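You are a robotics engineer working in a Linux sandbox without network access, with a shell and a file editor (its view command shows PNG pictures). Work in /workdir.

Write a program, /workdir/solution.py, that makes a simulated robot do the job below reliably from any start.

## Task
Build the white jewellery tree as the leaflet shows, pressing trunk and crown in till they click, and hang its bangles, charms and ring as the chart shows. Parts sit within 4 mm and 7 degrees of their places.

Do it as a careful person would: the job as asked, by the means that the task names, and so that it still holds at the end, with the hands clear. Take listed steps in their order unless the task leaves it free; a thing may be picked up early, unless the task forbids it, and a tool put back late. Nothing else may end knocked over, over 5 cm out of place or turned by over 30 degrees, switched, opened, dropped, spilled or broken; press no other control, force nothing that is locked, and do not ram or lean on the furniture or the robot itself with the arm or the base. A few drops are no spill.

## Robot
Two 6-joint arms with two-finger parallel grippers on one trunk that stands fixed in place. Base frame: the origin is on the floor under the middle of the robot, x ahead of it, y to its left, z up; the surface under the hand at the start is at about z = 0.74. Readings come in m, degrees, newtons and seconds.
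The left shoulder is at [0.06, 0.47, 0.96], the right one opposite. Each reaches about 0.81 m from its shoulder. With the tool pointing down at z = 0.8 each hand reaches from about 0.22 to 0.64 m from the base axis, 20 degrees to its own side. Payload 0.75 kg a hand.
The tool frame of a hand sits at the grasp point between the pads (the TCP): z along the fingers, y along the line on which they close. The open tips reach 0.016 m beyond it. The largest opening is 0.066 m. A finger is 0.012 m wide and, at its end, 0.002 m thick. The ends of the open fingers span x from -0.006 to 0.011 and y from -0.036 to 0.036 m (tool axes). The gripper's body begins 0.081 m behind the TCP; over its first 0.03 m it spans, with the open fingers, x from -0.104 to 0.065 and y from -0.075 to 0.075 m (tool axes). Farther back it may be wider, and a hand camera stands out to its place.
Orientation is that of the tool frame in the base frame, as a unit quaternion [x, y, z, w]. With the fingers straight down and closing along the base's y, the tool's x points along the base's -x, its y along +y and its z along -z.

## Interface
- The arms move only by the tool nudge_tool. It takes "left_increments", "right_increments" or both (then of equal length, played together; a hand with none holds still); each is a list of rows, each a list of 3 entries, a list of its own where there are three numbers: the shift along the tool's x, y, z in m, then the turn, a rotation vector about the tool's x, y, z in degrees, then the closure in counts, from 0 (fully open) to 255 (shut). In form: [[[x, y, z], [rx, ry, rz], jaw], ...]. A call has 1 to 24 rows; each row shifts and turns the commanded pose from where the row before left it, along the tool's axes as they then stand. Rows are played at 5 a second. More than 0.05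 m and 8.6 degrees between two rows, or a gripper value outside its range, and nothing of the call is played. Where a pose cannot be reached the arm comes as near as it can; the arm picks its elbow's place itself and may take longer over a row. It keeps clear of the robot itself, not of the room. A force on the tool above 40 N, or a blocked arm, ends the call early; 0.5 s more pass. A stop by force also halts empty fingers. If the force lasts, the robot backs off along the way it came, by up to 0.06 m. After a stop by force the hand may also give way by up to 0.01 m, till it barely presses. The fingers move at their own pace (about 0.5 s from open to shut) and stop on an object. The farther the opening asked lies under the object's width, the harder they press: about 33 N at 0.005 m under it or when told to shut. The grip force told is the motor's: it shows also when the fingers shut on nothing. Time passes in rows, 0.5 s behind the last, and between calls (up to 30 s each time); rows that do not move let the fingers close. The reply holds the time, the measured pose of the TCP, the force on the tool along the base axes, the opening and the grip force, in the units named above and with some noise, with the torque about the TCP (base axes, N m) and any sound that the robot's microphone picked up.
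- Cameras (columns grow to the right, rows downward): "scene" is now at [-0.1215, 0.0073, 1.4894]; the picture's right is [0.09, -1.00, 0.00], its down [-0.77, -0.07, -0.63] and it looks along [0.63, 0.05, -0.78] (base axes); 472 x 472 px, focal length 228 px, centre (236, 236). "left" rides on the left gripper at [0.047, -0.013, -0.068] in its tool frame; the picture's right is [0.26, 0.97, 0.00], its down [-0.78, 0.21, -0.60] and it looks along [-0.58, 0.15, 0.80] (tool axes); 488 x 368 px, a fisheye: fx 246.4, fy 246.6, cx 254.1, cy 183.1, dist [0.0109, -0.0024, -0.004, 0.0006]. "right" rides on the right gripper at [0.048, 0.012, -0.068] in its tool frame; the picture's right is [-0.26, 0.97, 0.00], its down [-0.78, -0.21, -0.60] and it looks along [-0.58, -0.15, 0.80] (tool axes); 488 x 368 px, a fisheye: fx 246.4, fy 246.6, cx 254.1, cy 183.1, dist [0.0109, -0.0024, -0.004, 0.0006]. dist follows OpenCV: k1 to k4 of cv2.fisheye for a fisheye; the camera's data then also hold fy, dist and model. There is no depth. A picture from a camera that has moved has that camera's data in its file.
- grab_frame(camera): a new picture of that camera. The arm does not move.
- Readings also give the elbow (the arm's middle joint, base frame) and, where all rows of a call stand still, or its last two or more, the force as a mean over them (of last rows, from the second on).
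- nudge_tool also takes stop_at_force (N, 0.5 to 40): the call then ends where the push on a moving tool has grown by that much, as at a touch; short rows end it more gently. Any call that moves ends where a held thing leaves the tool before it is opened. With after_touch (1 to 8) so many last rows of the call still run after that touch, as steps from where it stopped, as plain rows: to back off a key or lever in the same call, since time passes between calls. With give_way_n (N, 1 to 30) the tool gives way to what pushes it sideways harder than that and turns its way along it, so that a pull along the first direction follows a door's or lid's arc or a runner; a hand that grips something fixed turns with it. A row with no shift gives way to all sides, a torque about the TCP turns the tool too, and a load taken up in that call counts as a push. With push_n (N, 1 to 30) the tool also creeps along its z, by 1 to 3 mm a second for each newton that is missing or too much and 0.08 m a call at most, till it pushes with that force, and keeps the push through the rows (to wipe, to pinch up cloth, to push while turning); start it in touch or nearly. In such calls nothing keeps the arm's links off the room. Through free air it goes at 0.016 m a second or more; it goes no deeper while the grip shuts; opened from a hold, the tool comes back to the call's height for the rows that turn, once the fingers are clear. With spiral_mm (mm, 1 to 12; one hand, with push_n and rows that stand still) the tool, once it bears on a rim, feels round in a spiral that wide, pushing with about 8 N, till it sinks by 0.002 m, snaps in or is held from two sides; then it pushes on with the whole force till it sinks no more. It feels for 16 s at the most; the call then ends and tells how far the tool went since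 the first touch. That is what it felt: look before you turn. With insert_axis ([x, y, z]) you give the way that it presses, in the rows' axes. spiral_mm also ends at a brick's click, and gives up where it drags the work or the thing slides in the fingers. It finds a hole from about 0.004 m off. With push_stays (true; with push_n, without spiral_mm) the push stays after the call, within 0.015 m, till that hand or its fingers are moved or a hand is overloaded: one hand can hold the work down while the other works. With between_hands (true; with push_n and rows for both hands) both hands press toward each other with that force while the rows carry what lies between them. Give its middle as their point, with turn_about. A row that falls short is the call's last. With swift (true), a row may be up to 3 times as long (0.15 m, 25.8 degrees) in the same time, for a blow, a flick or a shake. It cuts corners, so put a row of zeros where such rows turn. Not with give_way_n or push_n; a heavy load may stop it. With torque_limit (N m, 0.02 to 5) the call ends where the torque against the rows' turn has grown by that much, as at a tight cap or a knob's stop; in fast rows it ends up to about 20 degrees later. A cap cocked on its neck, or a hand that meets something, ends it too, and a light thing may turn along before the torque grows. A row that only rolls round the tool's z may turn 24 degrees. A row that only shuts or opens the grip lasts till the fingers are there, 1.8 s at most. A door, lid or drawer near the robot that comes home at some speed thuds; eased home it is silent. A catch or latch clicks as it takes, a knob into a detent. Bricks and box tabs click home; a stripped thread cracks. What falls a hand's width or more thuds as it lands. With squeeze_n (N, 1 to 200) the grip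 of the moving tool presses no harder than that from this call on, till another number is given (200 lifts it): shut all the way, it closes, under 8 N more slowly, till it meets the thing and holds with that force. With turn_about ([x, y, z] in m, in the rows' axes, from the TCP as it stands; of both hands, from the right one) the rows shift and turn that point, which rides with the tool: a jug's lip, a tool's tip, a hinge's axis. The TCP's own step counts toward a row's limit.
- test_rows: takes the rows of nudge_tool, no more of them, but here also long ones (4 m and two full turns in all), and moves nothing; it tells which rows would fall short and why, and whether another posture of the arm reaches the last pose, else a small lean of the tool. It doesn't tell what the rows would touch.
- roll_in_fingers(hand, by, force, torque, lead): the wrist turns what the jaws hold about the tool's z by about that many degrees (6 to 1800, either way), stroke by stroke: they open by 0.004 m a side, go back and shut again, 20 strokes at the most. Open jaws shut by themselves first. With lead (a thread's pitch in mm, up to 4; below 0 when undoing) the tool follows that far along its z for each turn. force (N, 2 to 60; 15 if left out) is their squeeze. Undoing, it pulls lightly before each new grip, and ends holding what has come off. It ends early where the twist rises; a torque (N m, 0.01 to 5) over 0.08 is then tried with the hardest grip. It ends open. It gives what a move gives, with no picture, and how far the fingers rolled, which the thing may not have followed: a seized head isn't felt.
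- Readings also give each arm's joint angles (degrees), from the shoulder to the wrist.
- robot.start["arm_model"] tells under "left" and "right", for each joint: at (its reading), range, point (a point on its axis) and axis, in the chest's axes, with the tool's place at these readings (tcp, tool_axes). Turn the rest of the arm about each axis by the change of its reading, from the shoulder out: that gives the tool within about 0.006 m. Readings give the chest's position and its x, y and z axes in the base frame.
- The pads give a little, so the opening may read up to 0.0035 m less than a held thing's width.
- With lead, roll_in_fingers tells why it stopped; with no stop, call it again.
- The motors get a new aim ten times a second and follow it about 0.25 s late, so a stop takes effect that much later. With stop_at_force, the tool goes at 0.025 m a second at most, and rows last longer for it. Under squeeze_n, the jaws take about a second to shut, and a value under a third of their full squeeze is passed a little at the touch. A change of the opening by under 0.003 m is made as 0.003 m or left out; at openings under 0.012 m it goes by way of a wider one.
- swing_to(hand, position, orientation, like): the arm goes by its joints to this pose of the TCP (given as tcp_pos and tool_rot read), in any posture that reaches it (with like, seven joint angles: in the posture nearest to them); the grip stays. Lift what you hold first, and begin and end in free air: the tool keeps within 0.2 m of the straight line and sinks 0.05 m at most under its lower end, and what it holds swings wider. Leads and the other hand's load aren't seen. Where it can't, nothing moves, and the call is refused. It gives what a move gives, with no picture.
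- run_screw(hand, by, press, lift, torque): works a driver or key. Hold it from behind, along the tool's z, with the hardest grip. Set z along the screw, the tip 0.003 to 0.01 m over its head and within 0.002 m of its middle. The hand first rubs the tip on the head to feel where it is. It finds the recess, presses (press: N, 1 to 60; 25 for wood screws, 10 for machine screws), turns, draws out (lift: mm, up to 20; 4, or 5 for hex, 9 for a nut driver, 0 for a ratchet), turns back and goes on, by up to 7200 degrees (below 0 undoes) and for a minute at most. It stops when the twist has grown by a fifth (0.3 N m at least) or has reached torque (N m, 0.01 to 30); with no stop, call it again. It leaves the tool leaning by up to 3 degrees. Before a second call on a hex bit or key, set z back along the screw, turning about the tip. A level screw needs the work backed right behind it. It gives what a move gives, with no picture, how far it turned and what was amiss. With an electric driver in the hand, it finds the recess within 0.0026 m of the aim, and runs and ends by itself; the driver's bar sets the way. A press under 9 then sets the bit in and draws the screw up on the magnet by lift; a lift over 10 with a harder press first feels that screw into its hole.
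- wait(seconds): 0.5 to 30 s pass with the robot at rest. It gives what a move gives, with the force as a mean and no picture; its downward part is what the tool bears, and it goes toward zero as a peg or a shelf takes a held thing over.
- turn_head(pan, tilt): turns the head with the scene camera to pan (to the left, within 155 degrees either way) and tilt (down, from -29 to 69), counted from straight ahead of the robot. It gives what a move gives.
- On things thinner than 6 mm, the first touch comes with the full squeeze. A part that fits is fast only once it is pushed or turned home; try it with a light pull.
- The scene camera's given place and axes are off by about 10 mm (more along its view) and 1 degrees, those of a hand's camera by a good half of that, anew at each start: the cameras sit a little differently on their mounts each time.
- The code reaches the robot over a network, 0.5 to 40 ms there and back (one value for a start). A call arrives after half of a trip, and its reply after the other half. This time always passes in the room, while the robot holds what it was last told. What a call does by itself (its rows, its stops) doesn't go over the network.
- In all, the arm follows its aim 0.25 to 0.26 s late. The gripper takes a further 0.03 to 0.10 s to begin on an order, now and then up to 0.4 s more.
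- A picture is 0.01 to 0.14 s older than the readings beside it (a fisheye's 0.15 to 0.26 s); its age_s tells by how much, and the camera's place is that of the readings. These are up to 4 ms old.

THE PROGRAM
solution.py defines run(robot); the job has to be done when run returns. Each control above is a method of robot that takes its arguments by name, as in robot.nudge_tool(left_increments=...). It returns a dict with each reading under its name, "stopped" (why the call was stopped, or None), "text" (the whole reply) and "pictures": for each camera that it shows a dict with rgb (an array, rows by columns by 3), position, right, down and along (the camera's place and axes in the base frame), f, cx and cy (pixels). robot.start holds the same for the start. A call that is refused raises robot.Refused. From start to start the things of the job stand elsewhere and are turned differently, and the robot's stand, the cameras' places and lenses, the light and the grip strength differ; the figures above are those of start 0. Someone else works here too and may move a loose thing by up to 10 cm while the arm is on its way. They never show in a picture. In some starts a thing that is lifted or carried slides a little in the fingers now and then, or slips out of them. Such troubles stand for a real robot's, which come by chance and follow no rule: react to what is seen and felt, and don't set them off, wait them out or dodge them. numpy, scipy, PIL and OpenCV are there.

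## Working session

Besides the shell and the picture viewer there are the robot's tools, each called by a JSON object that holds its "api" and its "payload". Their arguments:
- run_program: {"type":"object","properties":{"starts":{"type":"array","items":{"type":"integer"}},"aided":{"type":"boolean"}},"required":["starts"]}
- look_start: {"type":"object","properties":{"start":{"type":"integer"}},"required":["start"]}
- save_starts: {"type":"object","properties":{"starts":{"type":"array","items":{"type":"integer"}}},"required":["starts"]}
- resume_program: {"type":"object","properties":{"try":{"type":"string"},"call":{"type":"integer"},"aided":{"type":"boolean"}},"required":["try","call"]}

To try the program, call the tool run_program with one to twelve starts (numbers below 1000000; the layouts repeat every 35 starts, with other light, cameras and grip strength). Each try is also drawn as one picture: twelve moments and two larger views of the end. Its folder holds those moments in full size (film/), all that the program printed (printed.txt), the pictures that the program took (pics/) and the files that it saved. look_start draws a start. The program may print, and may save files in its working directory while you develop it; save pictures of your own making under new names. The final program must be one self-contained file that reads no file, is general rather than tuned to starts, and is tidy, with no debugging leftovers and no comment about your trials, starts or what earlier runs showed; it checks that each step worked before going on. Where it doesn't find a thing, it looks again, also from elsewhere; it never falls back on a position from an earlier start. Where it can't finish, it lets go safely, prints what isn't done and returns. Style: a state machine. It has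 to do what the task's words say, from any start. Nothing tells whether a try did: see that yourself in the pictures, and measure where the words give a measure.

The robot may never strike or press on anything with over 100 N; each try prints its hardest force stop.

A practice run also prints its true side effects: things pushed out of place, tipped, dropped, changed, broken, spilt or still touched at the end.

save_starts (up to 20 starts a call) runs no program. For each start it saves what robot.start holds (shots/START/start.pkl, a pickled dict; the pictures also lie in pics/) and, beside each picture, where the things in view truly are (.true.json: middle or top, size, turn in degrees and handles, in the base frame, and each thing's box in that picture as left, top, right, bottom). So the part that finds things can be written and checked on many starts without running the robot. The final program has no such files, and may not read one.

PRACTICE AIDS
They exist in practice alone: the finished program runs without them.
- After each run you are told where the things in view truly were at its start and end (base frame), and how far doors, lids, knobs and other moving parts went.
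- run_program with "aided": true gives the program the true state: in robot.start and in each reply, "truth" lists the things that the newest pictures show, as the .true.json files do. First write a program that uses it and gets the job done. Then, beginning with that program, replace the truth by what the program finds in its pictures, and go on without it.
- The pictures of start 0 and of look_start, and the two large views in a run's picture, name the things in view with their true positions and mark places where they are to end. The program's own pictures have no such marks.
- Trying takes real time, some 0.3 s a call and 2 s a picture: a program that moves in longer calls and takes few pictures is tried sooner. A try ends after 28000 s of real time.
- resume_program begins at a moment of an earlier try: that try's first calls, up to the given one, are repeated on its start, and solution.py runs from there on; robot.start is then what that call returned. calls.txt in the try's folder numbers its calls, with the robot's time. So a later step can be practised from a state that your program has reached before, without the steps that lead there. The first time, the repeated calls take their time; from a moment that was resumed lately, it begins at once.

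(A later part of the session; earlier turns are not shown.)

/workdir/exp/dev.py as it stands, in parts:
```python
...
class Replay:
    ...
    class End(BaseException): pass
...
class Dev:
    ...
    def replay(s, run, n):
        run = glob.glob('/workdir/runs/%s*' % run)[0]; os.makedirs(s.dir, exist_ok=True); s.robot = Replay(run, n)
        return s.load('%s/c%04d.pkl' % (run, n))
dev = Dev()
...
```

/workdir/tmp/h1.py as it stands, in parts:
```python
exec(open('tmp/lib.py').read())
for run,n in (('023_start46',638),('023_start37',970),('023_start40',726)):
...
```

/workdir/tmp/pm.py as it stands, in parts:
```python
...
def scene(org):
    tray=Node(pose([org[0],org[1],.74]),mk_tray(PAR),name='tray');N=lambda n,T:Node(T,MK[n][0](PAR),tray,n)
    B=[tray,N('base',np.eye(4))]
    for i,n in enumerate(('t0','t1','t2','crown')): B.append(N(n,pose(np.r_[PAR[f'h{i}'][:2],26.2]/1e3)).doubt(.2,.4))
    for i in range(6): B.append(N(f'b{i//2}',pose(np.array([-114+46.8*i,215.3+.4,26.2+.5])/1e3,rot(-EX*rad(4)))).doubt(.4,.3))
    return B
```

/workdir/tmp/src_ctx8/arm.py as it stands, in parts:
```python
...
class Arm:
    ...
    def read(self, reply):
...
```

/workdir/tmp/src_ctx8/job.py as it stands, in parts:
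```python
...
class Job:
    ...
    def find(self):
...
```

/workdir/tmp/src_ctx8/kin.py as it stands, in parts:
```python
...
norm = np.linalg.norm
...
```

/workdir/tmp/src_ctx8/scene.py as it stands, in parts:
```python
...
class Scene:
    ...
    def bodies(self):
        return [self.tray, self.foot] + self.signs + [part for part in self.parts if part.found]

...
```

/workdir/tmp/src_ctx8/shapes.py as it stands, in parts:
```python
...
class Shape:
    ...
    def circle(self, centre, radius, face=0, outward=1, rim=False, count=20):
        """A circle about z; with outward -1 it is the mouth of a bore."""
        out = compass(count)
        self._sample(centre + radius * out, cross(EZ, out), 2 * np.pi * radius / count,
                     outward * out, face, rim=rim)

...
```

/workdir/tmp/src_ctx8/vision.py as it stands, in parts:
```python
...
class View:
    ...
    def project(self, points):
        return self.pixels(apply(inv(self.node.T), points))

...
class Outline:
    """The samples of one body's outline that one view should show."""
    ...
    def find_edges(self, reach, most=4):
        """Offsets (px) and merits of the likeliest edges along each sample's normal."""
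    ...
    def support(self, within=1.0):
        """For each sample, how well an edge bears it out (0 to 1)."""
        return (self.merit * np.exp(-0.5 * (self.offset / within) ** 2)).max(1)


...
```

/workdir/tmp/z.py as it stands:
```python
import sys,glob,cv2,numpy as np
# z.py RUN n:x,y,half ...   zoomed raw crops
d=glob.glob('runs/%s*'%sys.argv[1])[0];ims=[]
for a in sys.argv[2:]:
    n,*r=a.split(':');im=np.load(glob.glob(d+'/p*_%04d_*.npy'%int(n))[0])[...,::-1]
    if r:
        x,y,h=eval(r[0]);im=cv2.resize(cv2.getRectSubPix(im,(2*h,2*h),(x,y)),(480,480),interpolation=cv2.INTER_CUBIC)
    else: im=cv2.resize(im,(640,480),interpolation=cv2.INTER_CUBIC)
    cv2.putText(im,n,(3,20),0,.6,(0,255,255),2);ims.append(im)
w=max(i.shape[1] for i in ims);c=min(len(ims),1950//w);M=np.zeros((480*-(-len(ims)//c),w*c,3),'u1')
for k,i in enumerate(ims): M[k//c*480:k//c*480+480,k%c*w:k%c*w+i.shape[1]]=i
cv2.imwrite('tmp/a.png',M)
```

View /workdir/tmp/a.png

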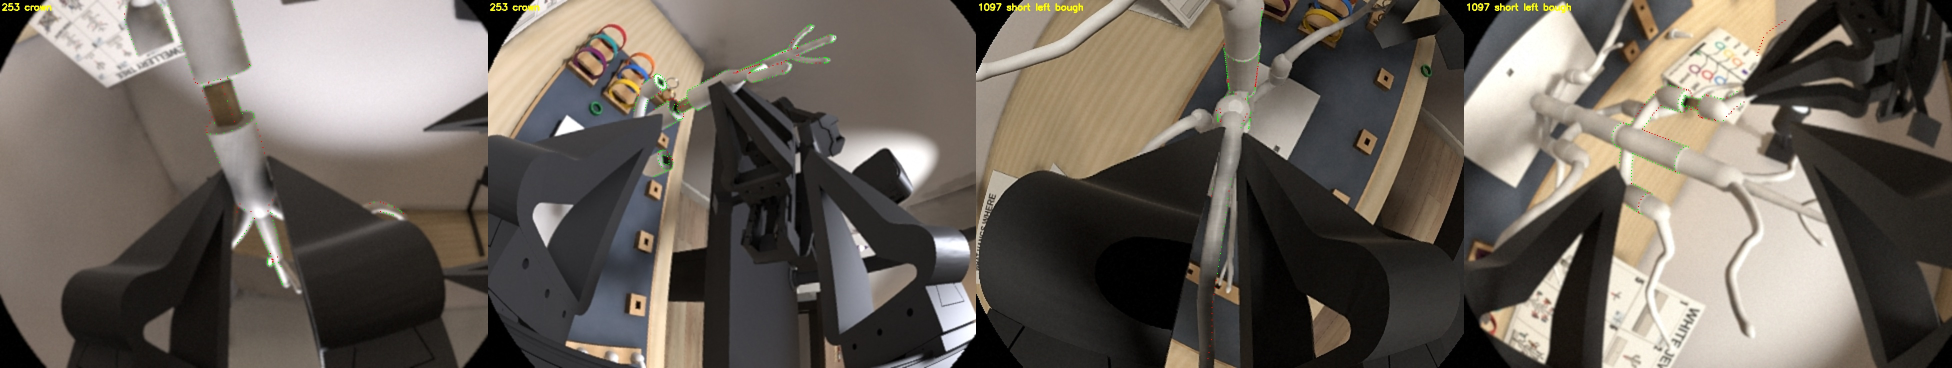

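```bash
cd /workdir
sed -n '1,/^FINGER = /p' src/shapes.py | head -175; ls runs/023_start49 | grep -E "^v1(4[7-9]|5[0-5]).*heart" | head
```

```text
# ------------------------------------------------------------ shape models

(ANY, WHITE, WOOD, LIGHT, SILVER, GOLD, RED, ORANGE, YELLOW, GREEN, TEAL, BLUE, PURPLE) = range(13)


class Shape:
    """Solids (rods, tubes, boxes) and samples of the outlines that they show. Built in mm.

    A sample holds its place, tangent, outward direction, the normal of its face, a signed
    radius (on the outline of a rod), its spacing, the material inside, and whether it shows
    only against the background. The beads are spheres that fill the rods and tubes.
    """

    def __init__(self, material=WHITE, spacing=2.5):
        self.material, self.spacing = material, spacing
        self.samples = np.zeros((0, 16))
        self.rods = np.zeros((0, 9))
        self.boxes = np.zeros((0, 6))
        self.beads = np.zeros((0, 4))

    def _sample(self, places, tangent, spacing, out=0, face=0, radius=0, material=None, rim=False):
        rows = np.zeros((len(places), 16))
        rows[:, 0:3], rows[:, 3:6], rows[:, 6:9], rows[:, 9:12] = places / 1e3, tangent, out, face
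        rows[:, 12], rows[:, 13], rows[:, 15] = radius / 1e3, spacing / 1e3, rim
        rows[:, 14] = self.material if material is None else material
        self.samples = np.vstack([self.samples, rows])

    def _along(self, a, b):
        n = max(2, int(min(norm(b - a) / self.spacing + 0.437, 60)))
        return (np.arange(n) + 0.5) / n, norm(b - a) / n

    def fill(self, places, radii):
        self.beads = np.vstack([self.beads, np.c_[places, radii * np.ones(len(places))] / 1e3])

    def line(self, a, b, out, face=0, material=None, rim=False):
        a, b = np.array(a, float), np.array(b, float)
        s, spacing = self._along(a, b)
        self._sample(a + s[:, None] * (b - a), unit(b - a), spacing, out, face, material=material, rim=rim)

    def circle(self, centre, radius, face=0, outward=1, rim=False, count=20):
        """A circle about z; with outward -1 it is the mouth of a bore."""
        out = compass(count)
        self._sample(centre + radius * out, cross(EZ, out), 2 * np.pi * radius / count,
                     outward * out, face, rim=rim)

    def rod(self, a, b, ra, rb=None, flat_ends=False):
        a, b, rb = np.array(a, float), np.array(b, float), ra if rb is None else rb
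        self.rods = np.vstack([self.rods, np.r_[a, b, ra, rb, 0] / 1e3])
        s, spacing = self._along(a, b)
        for side in (1, -1):
            self._sample(a + s[:, None] * (b - a), unit(b - a), spacing, radius=side * (ra + s * (rb - ra)))
        inset = min(0.5, 0.6 * ra / norm(b - a)) if flat_ends else 0
        s = np.linspace(inset, 1 - inset, 2 + int(norm(b - a) / max(ra, 4)))
        self.fill(a + s[:, None] * (b - a), ra + s * (rb - ra))

    def drum(self, low, high, ra, rb):
        """An upright rod with flat ends."""
        self.rod(low * EZ, high * EZ, ra, rb, flat_ends=True)
        self.circle(low * EZ, ra)
        self.circle(high * EZ, rb)

    def ball(self, centre, radius):
        turn = np.arange(6)[:, None] * 2.4
        height = (np.arange(6)[:, None] + 0.5) / 6
        tangents = np.hstack([np.sqrt(1 - height ** 2) * np.hstack([np.cos(turn), np.sin(turn)]), height])
        for side in (1, -1):
            self._sample(np.tile(np.array(centre, float), (6, 1)), tangents, 0.8 * radius, radius=side * radius)
        self.fill([centre], radius)

    def limb(self, points, *radii):
        """A chain of rods with a round tip; its girth runs through the given radii."""
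        radii = np.interp(np.linspace(0, 1, len(points)), np.linspace(0, 1, len(radii)), radii)
        for k in range(len(points) - 1):
            self.rod(points[k], points[k + 1], radii[k], radii[k + 1])
        self.ball(points[-1], radii[-1])

    def band(self, outer, inner, width):
        """A short tube about z."""
        self.rods = np.vstack([self.rods, np.r_[-width / 2 * EZ, width / 2 * EZ, outer, outer, inner] / 1e3])
        wall = (outer - inner) / 2
        for side in (1, -1):
            self._sample(np.outer([-0.3, 0, 0.3], width * EZ), EZ, width / 3, radius=side * outer)
            for radius, outward in ((outer, 1), (inner, -1)):
                self.circle(side * width / 2 * EZ, radius, side * EZ, outward, True, 24 + int(outer))
        for z in (wall - width / 2, 0, width / 2 - wall):
            self.fill(compass(int(1.3 * outer)) * (inner + wall) + z * EZ, wall + 0.3)

    def peg(self, half_x, half_y, length):
        """A square-cut wooden peg under the origin."""
        self.block(0, 0, half_x, half_y, -length, 0, ANY, top=False)
        self.outline((0, 0, -length), half_x, half_y, material=ANY, face=-EZ)
        self.fill(np.outer([half_x - length, -half_x], EZ), half_y)

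    def outline(self, centre, half_x, half_y, yaw=0.0, outward=1, material=None, face=EZ):
        """A level rectangle; with outward -1 it is the mouth of a hole."""
        R = rot(EZ * rad(yaw))
        for u, v, hu, hv in ((R[:, 0], R[:, 1], half_x, half_y), (R[:, 1], R[:, 0], half_y, half_x)):
            for side in (1, -1):
                middle = np.array(centre) + side * hu * u
                self.line(middle - hv * v, middle + hv * v, outward * side * u, face, material)

    def box(self, x, y, half_x, half_y, low, high):
        self.boxes = np.vstack([self.boxes, np.r_[x, y, (low + high) / 2, half_x, half_y, (high - low) / 2] / 1e3])

    def block(self, x, y, half_x, half_y, low, high, material=None, top=True, sides=True):
        self.box(x, y, half_x, half_y, low, high)
        if top:
            self.outline((x, y, high), half_x, half_y, material=material)
        for u, v, hu, hv in ((EX, EY, half_x, half_y), (EY, EX, half_y, half_x)) if sides else ():
            for side in (1, -1):
                middle = np.array([x, y, low]) + side * hu * u
                self.line(middle - hv * v, middle + hv * v, -EZ, side * u, material)
                for end in (1, -1):
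                    corner = middle + end * hv * v
                    self.line(corner, corner + EZ * (high - low), end * v, side * u, material)


def compass(count):
    """Level directions, evenly spread."""
    turn = np.arange(count)[:, None] * 2 * np.pi / count
    return np.cos(turn) * EX + np.sin(turn) * EY


class Node:
    """A frame whose pose in its parent is known to within a covariance; it may carry a shape.

    A fit is drawn toward the expected pose, where one is given, else toward the present one.
    It is missed when the latest pictures should have shown it well and did not.
    """

    def __init__(self, local, shape=None, parent=None):
        self.local, self.shape, self.parent = local.copy(), shape, parent
        self.cov, self.expected, self.missed = None, None, False

    @property
    def T(self):
        return self.local if self.parent is None else self.parent.T @ self.local

    @property
    def beads(self):
        return np.c_[apply(self.T, self.shape.beads[:, :3]), self.shape.beads[:, 3]]

    @property
    def middle(self):
        return apply(self.T, self.shape.beads[:, :3].mean(0))

    def doubt(self, mm, degrees):
        self.cov = np.diag(np.r_[np.ones(3) * mm / 1e3, rad(np.ones(3) * degrees)] ** 2 + 1e-12)
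        return self

    def loosen(self, mm, degrees, about=None):
        """Add to the doubt a shift along, and a turn about, the axes of some pose."""
        about = pose(self.shape.beads[:, :3].mean(0)) if about is None else inv(self.T) @ about
        R = about[:3, :3]
        spread = np.block([[R, cross(about[:3, 3], R.T).T], [0 * R, R]]) * np.r_[np.ones(3) * mm / 1e3, rad(np.ones(3) * degrees)]
        self.cov = self.cov + spread @ spread.T

    def attach(self, parent):
        self.local = self.T if parent is None else inv(parent.T) @ self.T
        self.parent = parent

    def lineage(self):
        return [self] + (self.parent.lineage() if self.parent else [])


def hidden(eye, points, bodies, shrink=0.0004):
    """Which of the points lie behind a solid of the bodies, seen from the eye."""
    out = np.zeros(len(points), bool)
    for body in bodies:
        back = inv(body.T)
        o = apply(back, eye)
        d = (points - eye) @ back[:3, :3].T
        rods, boxes = body.shape.rods, body.shape.boxes
v1482_heart_charm.jpg
v1502_heart_charm.jpg
v1550_heart_charm.jpg
v1556_heart_charm.jpg
v1559_heart_charm.jpg
```

```bash
cd /workdir && export OMP_NUM_THREADS=1 OPENBLAS_NUM_THREADS=1; cat tmp/lib.py | head -30; cat exp/draw.py | head -30; cat > tmp/h2.py <<'E'
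exec(open('tmp/lib.py').read())
# close crops of the charm in examine views
import io
ims=[]
def crop(v,part,outs):
    uv=v.project(part.middle); h=int(max(20,0.038*v.focal[0]/norm(part.middle-v.eye)))
    im=cv2.getRectSubPix(np.ascontiguousarray(v.raw[...,::-1]),(2*h,2*h),tuple(map(float,uv))); s=320/(2*h)
    im=cv2.resize(im,(320,320),interpolation=cv2.INTER_CUBIC); im=np.uint8(255*(im/255)**0.8); im2=im.copy()
    for o in outs:
        for p,g in zip(o.uv,o.support()): cv2.circle(im2,tuple(np.int32((p-uv)*s+160)),1,(0,int(255*g),int(255*(1-g))),-1)
    return np.vstack([im,im2])
old=refit
def spy(scene,views,body):
    r=old(scene,views,body)
    if 'charm' in getattr(body,'name',''):
        for v in views[:3]: ims.append(crop(v,body,[Outline(v,body,[b for b in scene.bodies() if b not in scene.signs]+[body]).find_edges(2.5)]))
        raise Replay.End()
    return r
refit=spy
for run,n in (('023_start49',1474),('023_start57',1318)):
    job=dev.replay(run,n); print(job.state)
    try: job.find()
    except Replay.End as e: print(e)
cv2.imwrite('tmp/a.png',np.hstack(ims))
E
python3 tmp/h2.py | grep -vE "camera|stay|vantage"
```

```text
import pickle,sys,time,json,os,glob
SRC=open('/workdir/src/ORDER').read().split()
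for f in SRC: exec(compile(open(f'/workdir/src/{f}.py').read(),f'/workdir/src/{f}.py','exec'))
exec(open('/workdir/exp/draw.py').read())
def loadpics(run):
    L=pickle.load(open(run+'/log.pkl','rb'));out=[];last=None
    for e in L:
        if 'left_tcp_pos' in e['rep']: last=e
        if e['name']=='grab_frame':
            c,p=list(e['rep']['pictures'].items())[0]; out.append(dict(cam=c,pic=p,rep=last['rep']))
    return out
exec(compile(open('/workdir/exp/dev.py').read(),'/workdir/exp/dev.py','exec'))
def entries(run):
    f=open(glob.glob('/workdir/runs/%s*'%run)[0]+'/log.pkl','rb')
    while True:
        try: yield Unpick(f).load()
        except EOFError: return
U=np.repeat([1e3,57.2958],3)
def ortho(v,z,x,y,res,org=(0,0),g=0.02):
    xs=np.arange(x[1],x[0],-res);ys=np.arange(y[1],y[0],-res)
    P=grid(xs+org[0],ys+org[1],[z]).reshape(len(xs),len(ys),3)
    uv=v.project(P).astype('f');im=cv2.remap(v.raw,uv,None,cv2.INTER_CUBIC).clip(0,255).astype('u1')[...,::-1].copy()
    return im
def draw(v,outs,s=2,label='',mask=False):
    im=v.raw[...,::-1].astype('u1')
    if mask: im[v.depth<1,0]=160
    im=cv2.resize(im,None,fx=s,fy=s,interpolation=cv2.INTER_CUBIC)
    for o in outs:
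        if o.view is not v: continue
        sup=o.support() if hasattr(o,'merit') else np.ones(len(o.uv))
        for (u,w),k in zip(o.uv,sup):
            x,y=int((u+.5)*s),int((w+.5)*s);im[max(y-1,0):y+1,max(x-1,0):x+1]=(0,255,0) if k>0.4 else (0,0,255)
    cv2.putText(im,label,(3,20),0,0.6,(0,255,255),2);return im
def sheet(ims,name='tmp/a.png',W=2000):
    h=max(i.shape[0] for i in ims);w=max(i.shape[1] for i in ims);c=max(1,min(len(ims),W//w));r=-(-len(ims)//c)
    M=np.zeros((h*r,w*c,3),'u1')
    for k,i in enumerate(ims): M[k//c*h:k//c*h+i.shape[0],k%c*w:k%c*w+i.shape[1]]=i
    cv2.imwrite(name,M)
np.set_printoptions(suppress=True,linewidth=170,precision=2)
State.FIND
1482 2308.6 locate heart charm blur 4.5 share 0.13 w 140 False  [-9.33 -1.86  4.45  9.27 -7.22  5.57] [0.44 0.27 0.26 0.53 0.99 0.83] |

State.FIND
1327 1926.1 locate heart charm blur 4.6 share 0.70 w 145 True  [-0.03 -0.81 -0.31  0.23 -0.09 -0.7 ] [0.13 0.19 0.16 0.33 0.43 0.69] |
```

View /workdir/tmp/a.png

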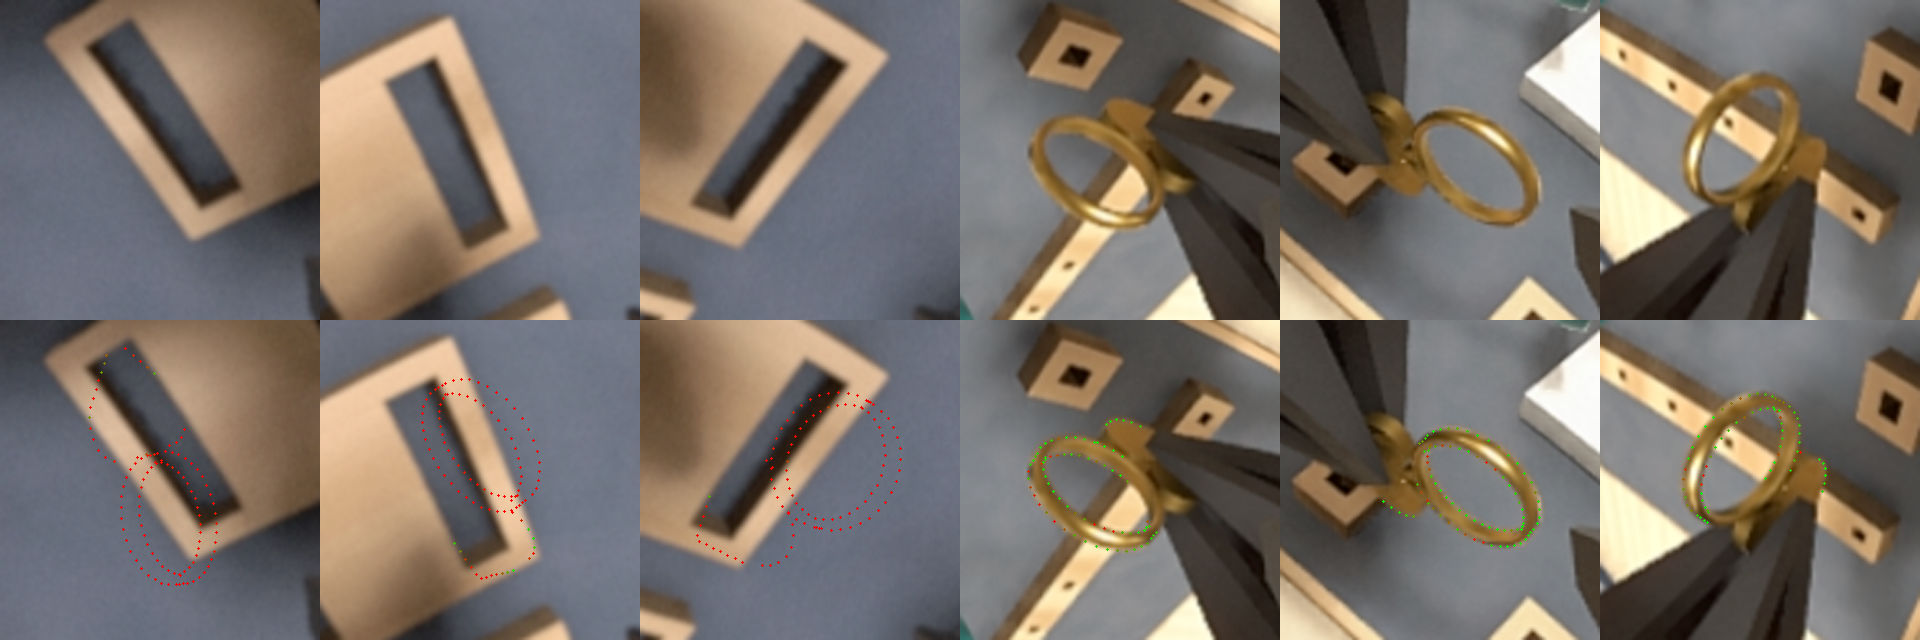

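```bash
cd /workdir && export OMP_NUM_THREADS=1 OPENBLAS_NUM_THREADS=1; for s in 35 37 40 44 46 47 49 50 54 57; do echo -n "$s: "; awk '$1<110' runs/023_start$s/out.txt | grep -E "locate [a-z]+ (charm|bangle)" | head -8 | awk '{printf "%s %s/%s  ", $4,$9,$11}'; echo; done; awk '$1<110' runs/023_start49/out.txt | grep -E "charm" | sed -e 's/  */ /g' | cut -c1-130; python3 tmp/z.py 023_start49 1553 1555 1556 1559 1562 1571 2>&1 | tail -1; ls runs/023_start49 | grep -E "^p.*_15[5-7]"
```

```text
35: teal 0.50/158  purple 0.47/144  yellow 0.59/157  red 0.43/153  orange 0.75/163  blue 0.53/139  square 0.56/138  heart 0.45/145  
37: teal 0.64/167  purple 0.61/182  yellow 0.69/164  red 0.59/180  orange 0.74/165  blue 0.64/161  square 0.66/130  heart 0.62/111  
40: teal 0.58/159  purple 0.53/170  yellow 0.57/148  red 0.56/177  orange 0.67/165  blue 0.53/161  square 0.59/123  heart 0.45/114  
44: teal 0.60/145  purple 0.43/128  yellow 0.68/138  red 0.58/143  orange 0.76/159  blue 0.57/181  square 0.63/138  heart 0.49/140  
46: teal 0.49/162  purple 0.48/152  yellow 0.53/160  red 0.53/192  orange 0.66/165  blue 0.59/163  square 0.59/119  heart 0.53/93  
47: teal 0.65/181  purple 0.53/177  yellow 0.72/183  red 0.64/172  orange 0.73/176  blue 0.59/191  square 0.60/123  heart 0.52/122  
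49: teal 0.42/177  purple 0.50/188  yellow 0.63/190  red 0.47/180  orange 0.61/183  blue 0.58/167  square 0.54/124  heart 0.33/137  
50: teal 0.49/176  purple 0.52/170  yellow 0.56/153  red 0.47/173  orange 0.57/174  blue 0.51/167  square 0.61/125  heart 0.37/117  
54: teal 0.46/167  purple 0.43/179  yellow 0.64/184  red 0.43/145  orange 0.67/159  blue 0.43/185  square 0.55/127  heart 0.49/129  
57: teal 0.58/153  purple 0.57/145  yellow 0.69/165  red 0.56/162  orange 0.72/166  blue 0.61/157  square 0.67/110  heart 0.45/102  
 62 109.9 locate square charm blur 1.0 share 0.54 w 124 True [ 0.23 0.97 0.31 -0.24 0.3 1.28] [0.19 0.22 0.11 0.49 0.69 1.35] |
 62 109.9 locate heart charm blur 1.0 share 0.33 w 137 False [ 0.05 0.42 -0.35 -0.51 1.86 0.74] [0.25 0.28 0.11 0.48 0.67 1.35] |
 62 109.9 locate heart charm blur 1.9 share 0.29 w 72 False [ 1.97 0.7 -4.33 -10.82 2.41 -0.32] [0.76 0.49 0.6 1.12 1.74 1.71] |
 62 109.9 proposal heart charm [ -70.7 -295.34 30.12] [0. 0.79 0.61] 0.00
 62 109.9 locate heart charm blur 1.9 share 0.34 w 75 True [ 1.96 0.44 2.54 1.7 -0.76 -4.32] [0.67 0.44 0.56 1.19 1.35 1.6 ] |
 62 109.9 proposal heart charm [ -58.83 -295.85 27.32] [-0.02 -0.82 -0.58] 0.34
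 62 109.9 locate heart charm blur 2.0 share 0.22 w 173 False [ 0.14 -4.15 -0.29 2.85 -1.71 -3.85] [0.46 0.28 0.3 0.81 1.09 1.17] |
 62 109.9 proposal heart charm [ -76.1 -308.97 48. ] [-0.01 -0.78 -0.63] 0.00
 62 109.9 locate heart charm blur 2.2 share 0.44 w 113 True [-4.38 -4.7 -3.55 -2.87 -0.01 12.09] [0.4 0.26 0.18 0.65 0.77 1.27] |
 62 109.9 proposal heart charm [ 24.96 -211.51 36.35] [-0.07 -0.91 0.41] 0.44
 62 109.9 locate heart charm blur 2.0 share 0.19 w 135 False [-6.3 -3.19 -2.72 -2.21 -4.91 -5.85] [0.71 0.38 0.37 1.05 1.14 1.9 ] 
 62 109.9 proposal heart charm [ -49.52 -309.09 48.52] [-0.03 0.78 0.62] 0.00
 62 109.9 FOUND heart charm True 0.44 [ 24.96 -211.51 36.35] [-0.07 -0.91 0.41]
IndexError: list index out of range
p62245da5_1550_right.npy
p62245da5_1552_right.npy
p62245da5_1554_right.npy
p62245da5_1556_right.npy
p62245da5_1559_right.npy
p62245da5_1562_right.npy
p62245da5_1571_right.npy
p62245da5_1578_right.npy
p62245da5_1579_left.npy
```

```bash
cd /workdir; ls; wc -l src/*; cat mk.py; df -h . | tail -1
```

```text
exp
mk.py
pics
runs
shots
solution.py
src
start0
tmp
     1 src/ORDER
   397 src/arm.py
   246 src/find.py
   422 src/job.py
   205 src/kin.py
   403 src/parts.py
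   244 src/plan.py
   197 src/scene.py
   272 src/shapes.py
   259 src/vision.py
  2646 total
#!/usr/bin/env python3
"""mk.py final | mk.py [resume=RUN:CALL] [stop=EXPR] [exp=NAME]"""
import sys,re,glob
a=dict(x.split('=',1) for x in sys.argv[1:] if '=' in x)
src=''.join(open(f'/workdir/src/{f}.py').read() for f in open('/workdir/src/ORDER').read().split())
if 'final' in sys.argv:
    src=''.join(l for l in src.splitlines(True) if not re.match(r'\s*dev\.',l))
    assert not re.search(r'\bdev\b',src)
else:
    res=None
    if 'resume' in a:
        r,n=a['resume'].split(':');res='%s/c%04d.pkl'%(glob.glob('/workdir/runs/%s*'%r)[0],int(n));open(res)
    src+='\n'+open('/workdir/exp/draw.py').read()+open('/workdir/exp/dev.py').read()+'RESUME=%r\nSTOP=%r\n'%(res,a.get('stop'))
    if 'exp' in a: src+=open('/workdir/exp/%s.py'%a['exp']).read()
compile(src,'solution.py','exec');open('/workdir/solution.py','w').write(src);print(len(src.splitlines()),'lines')
/dev/vda        252G   15G   67G  18% /
```

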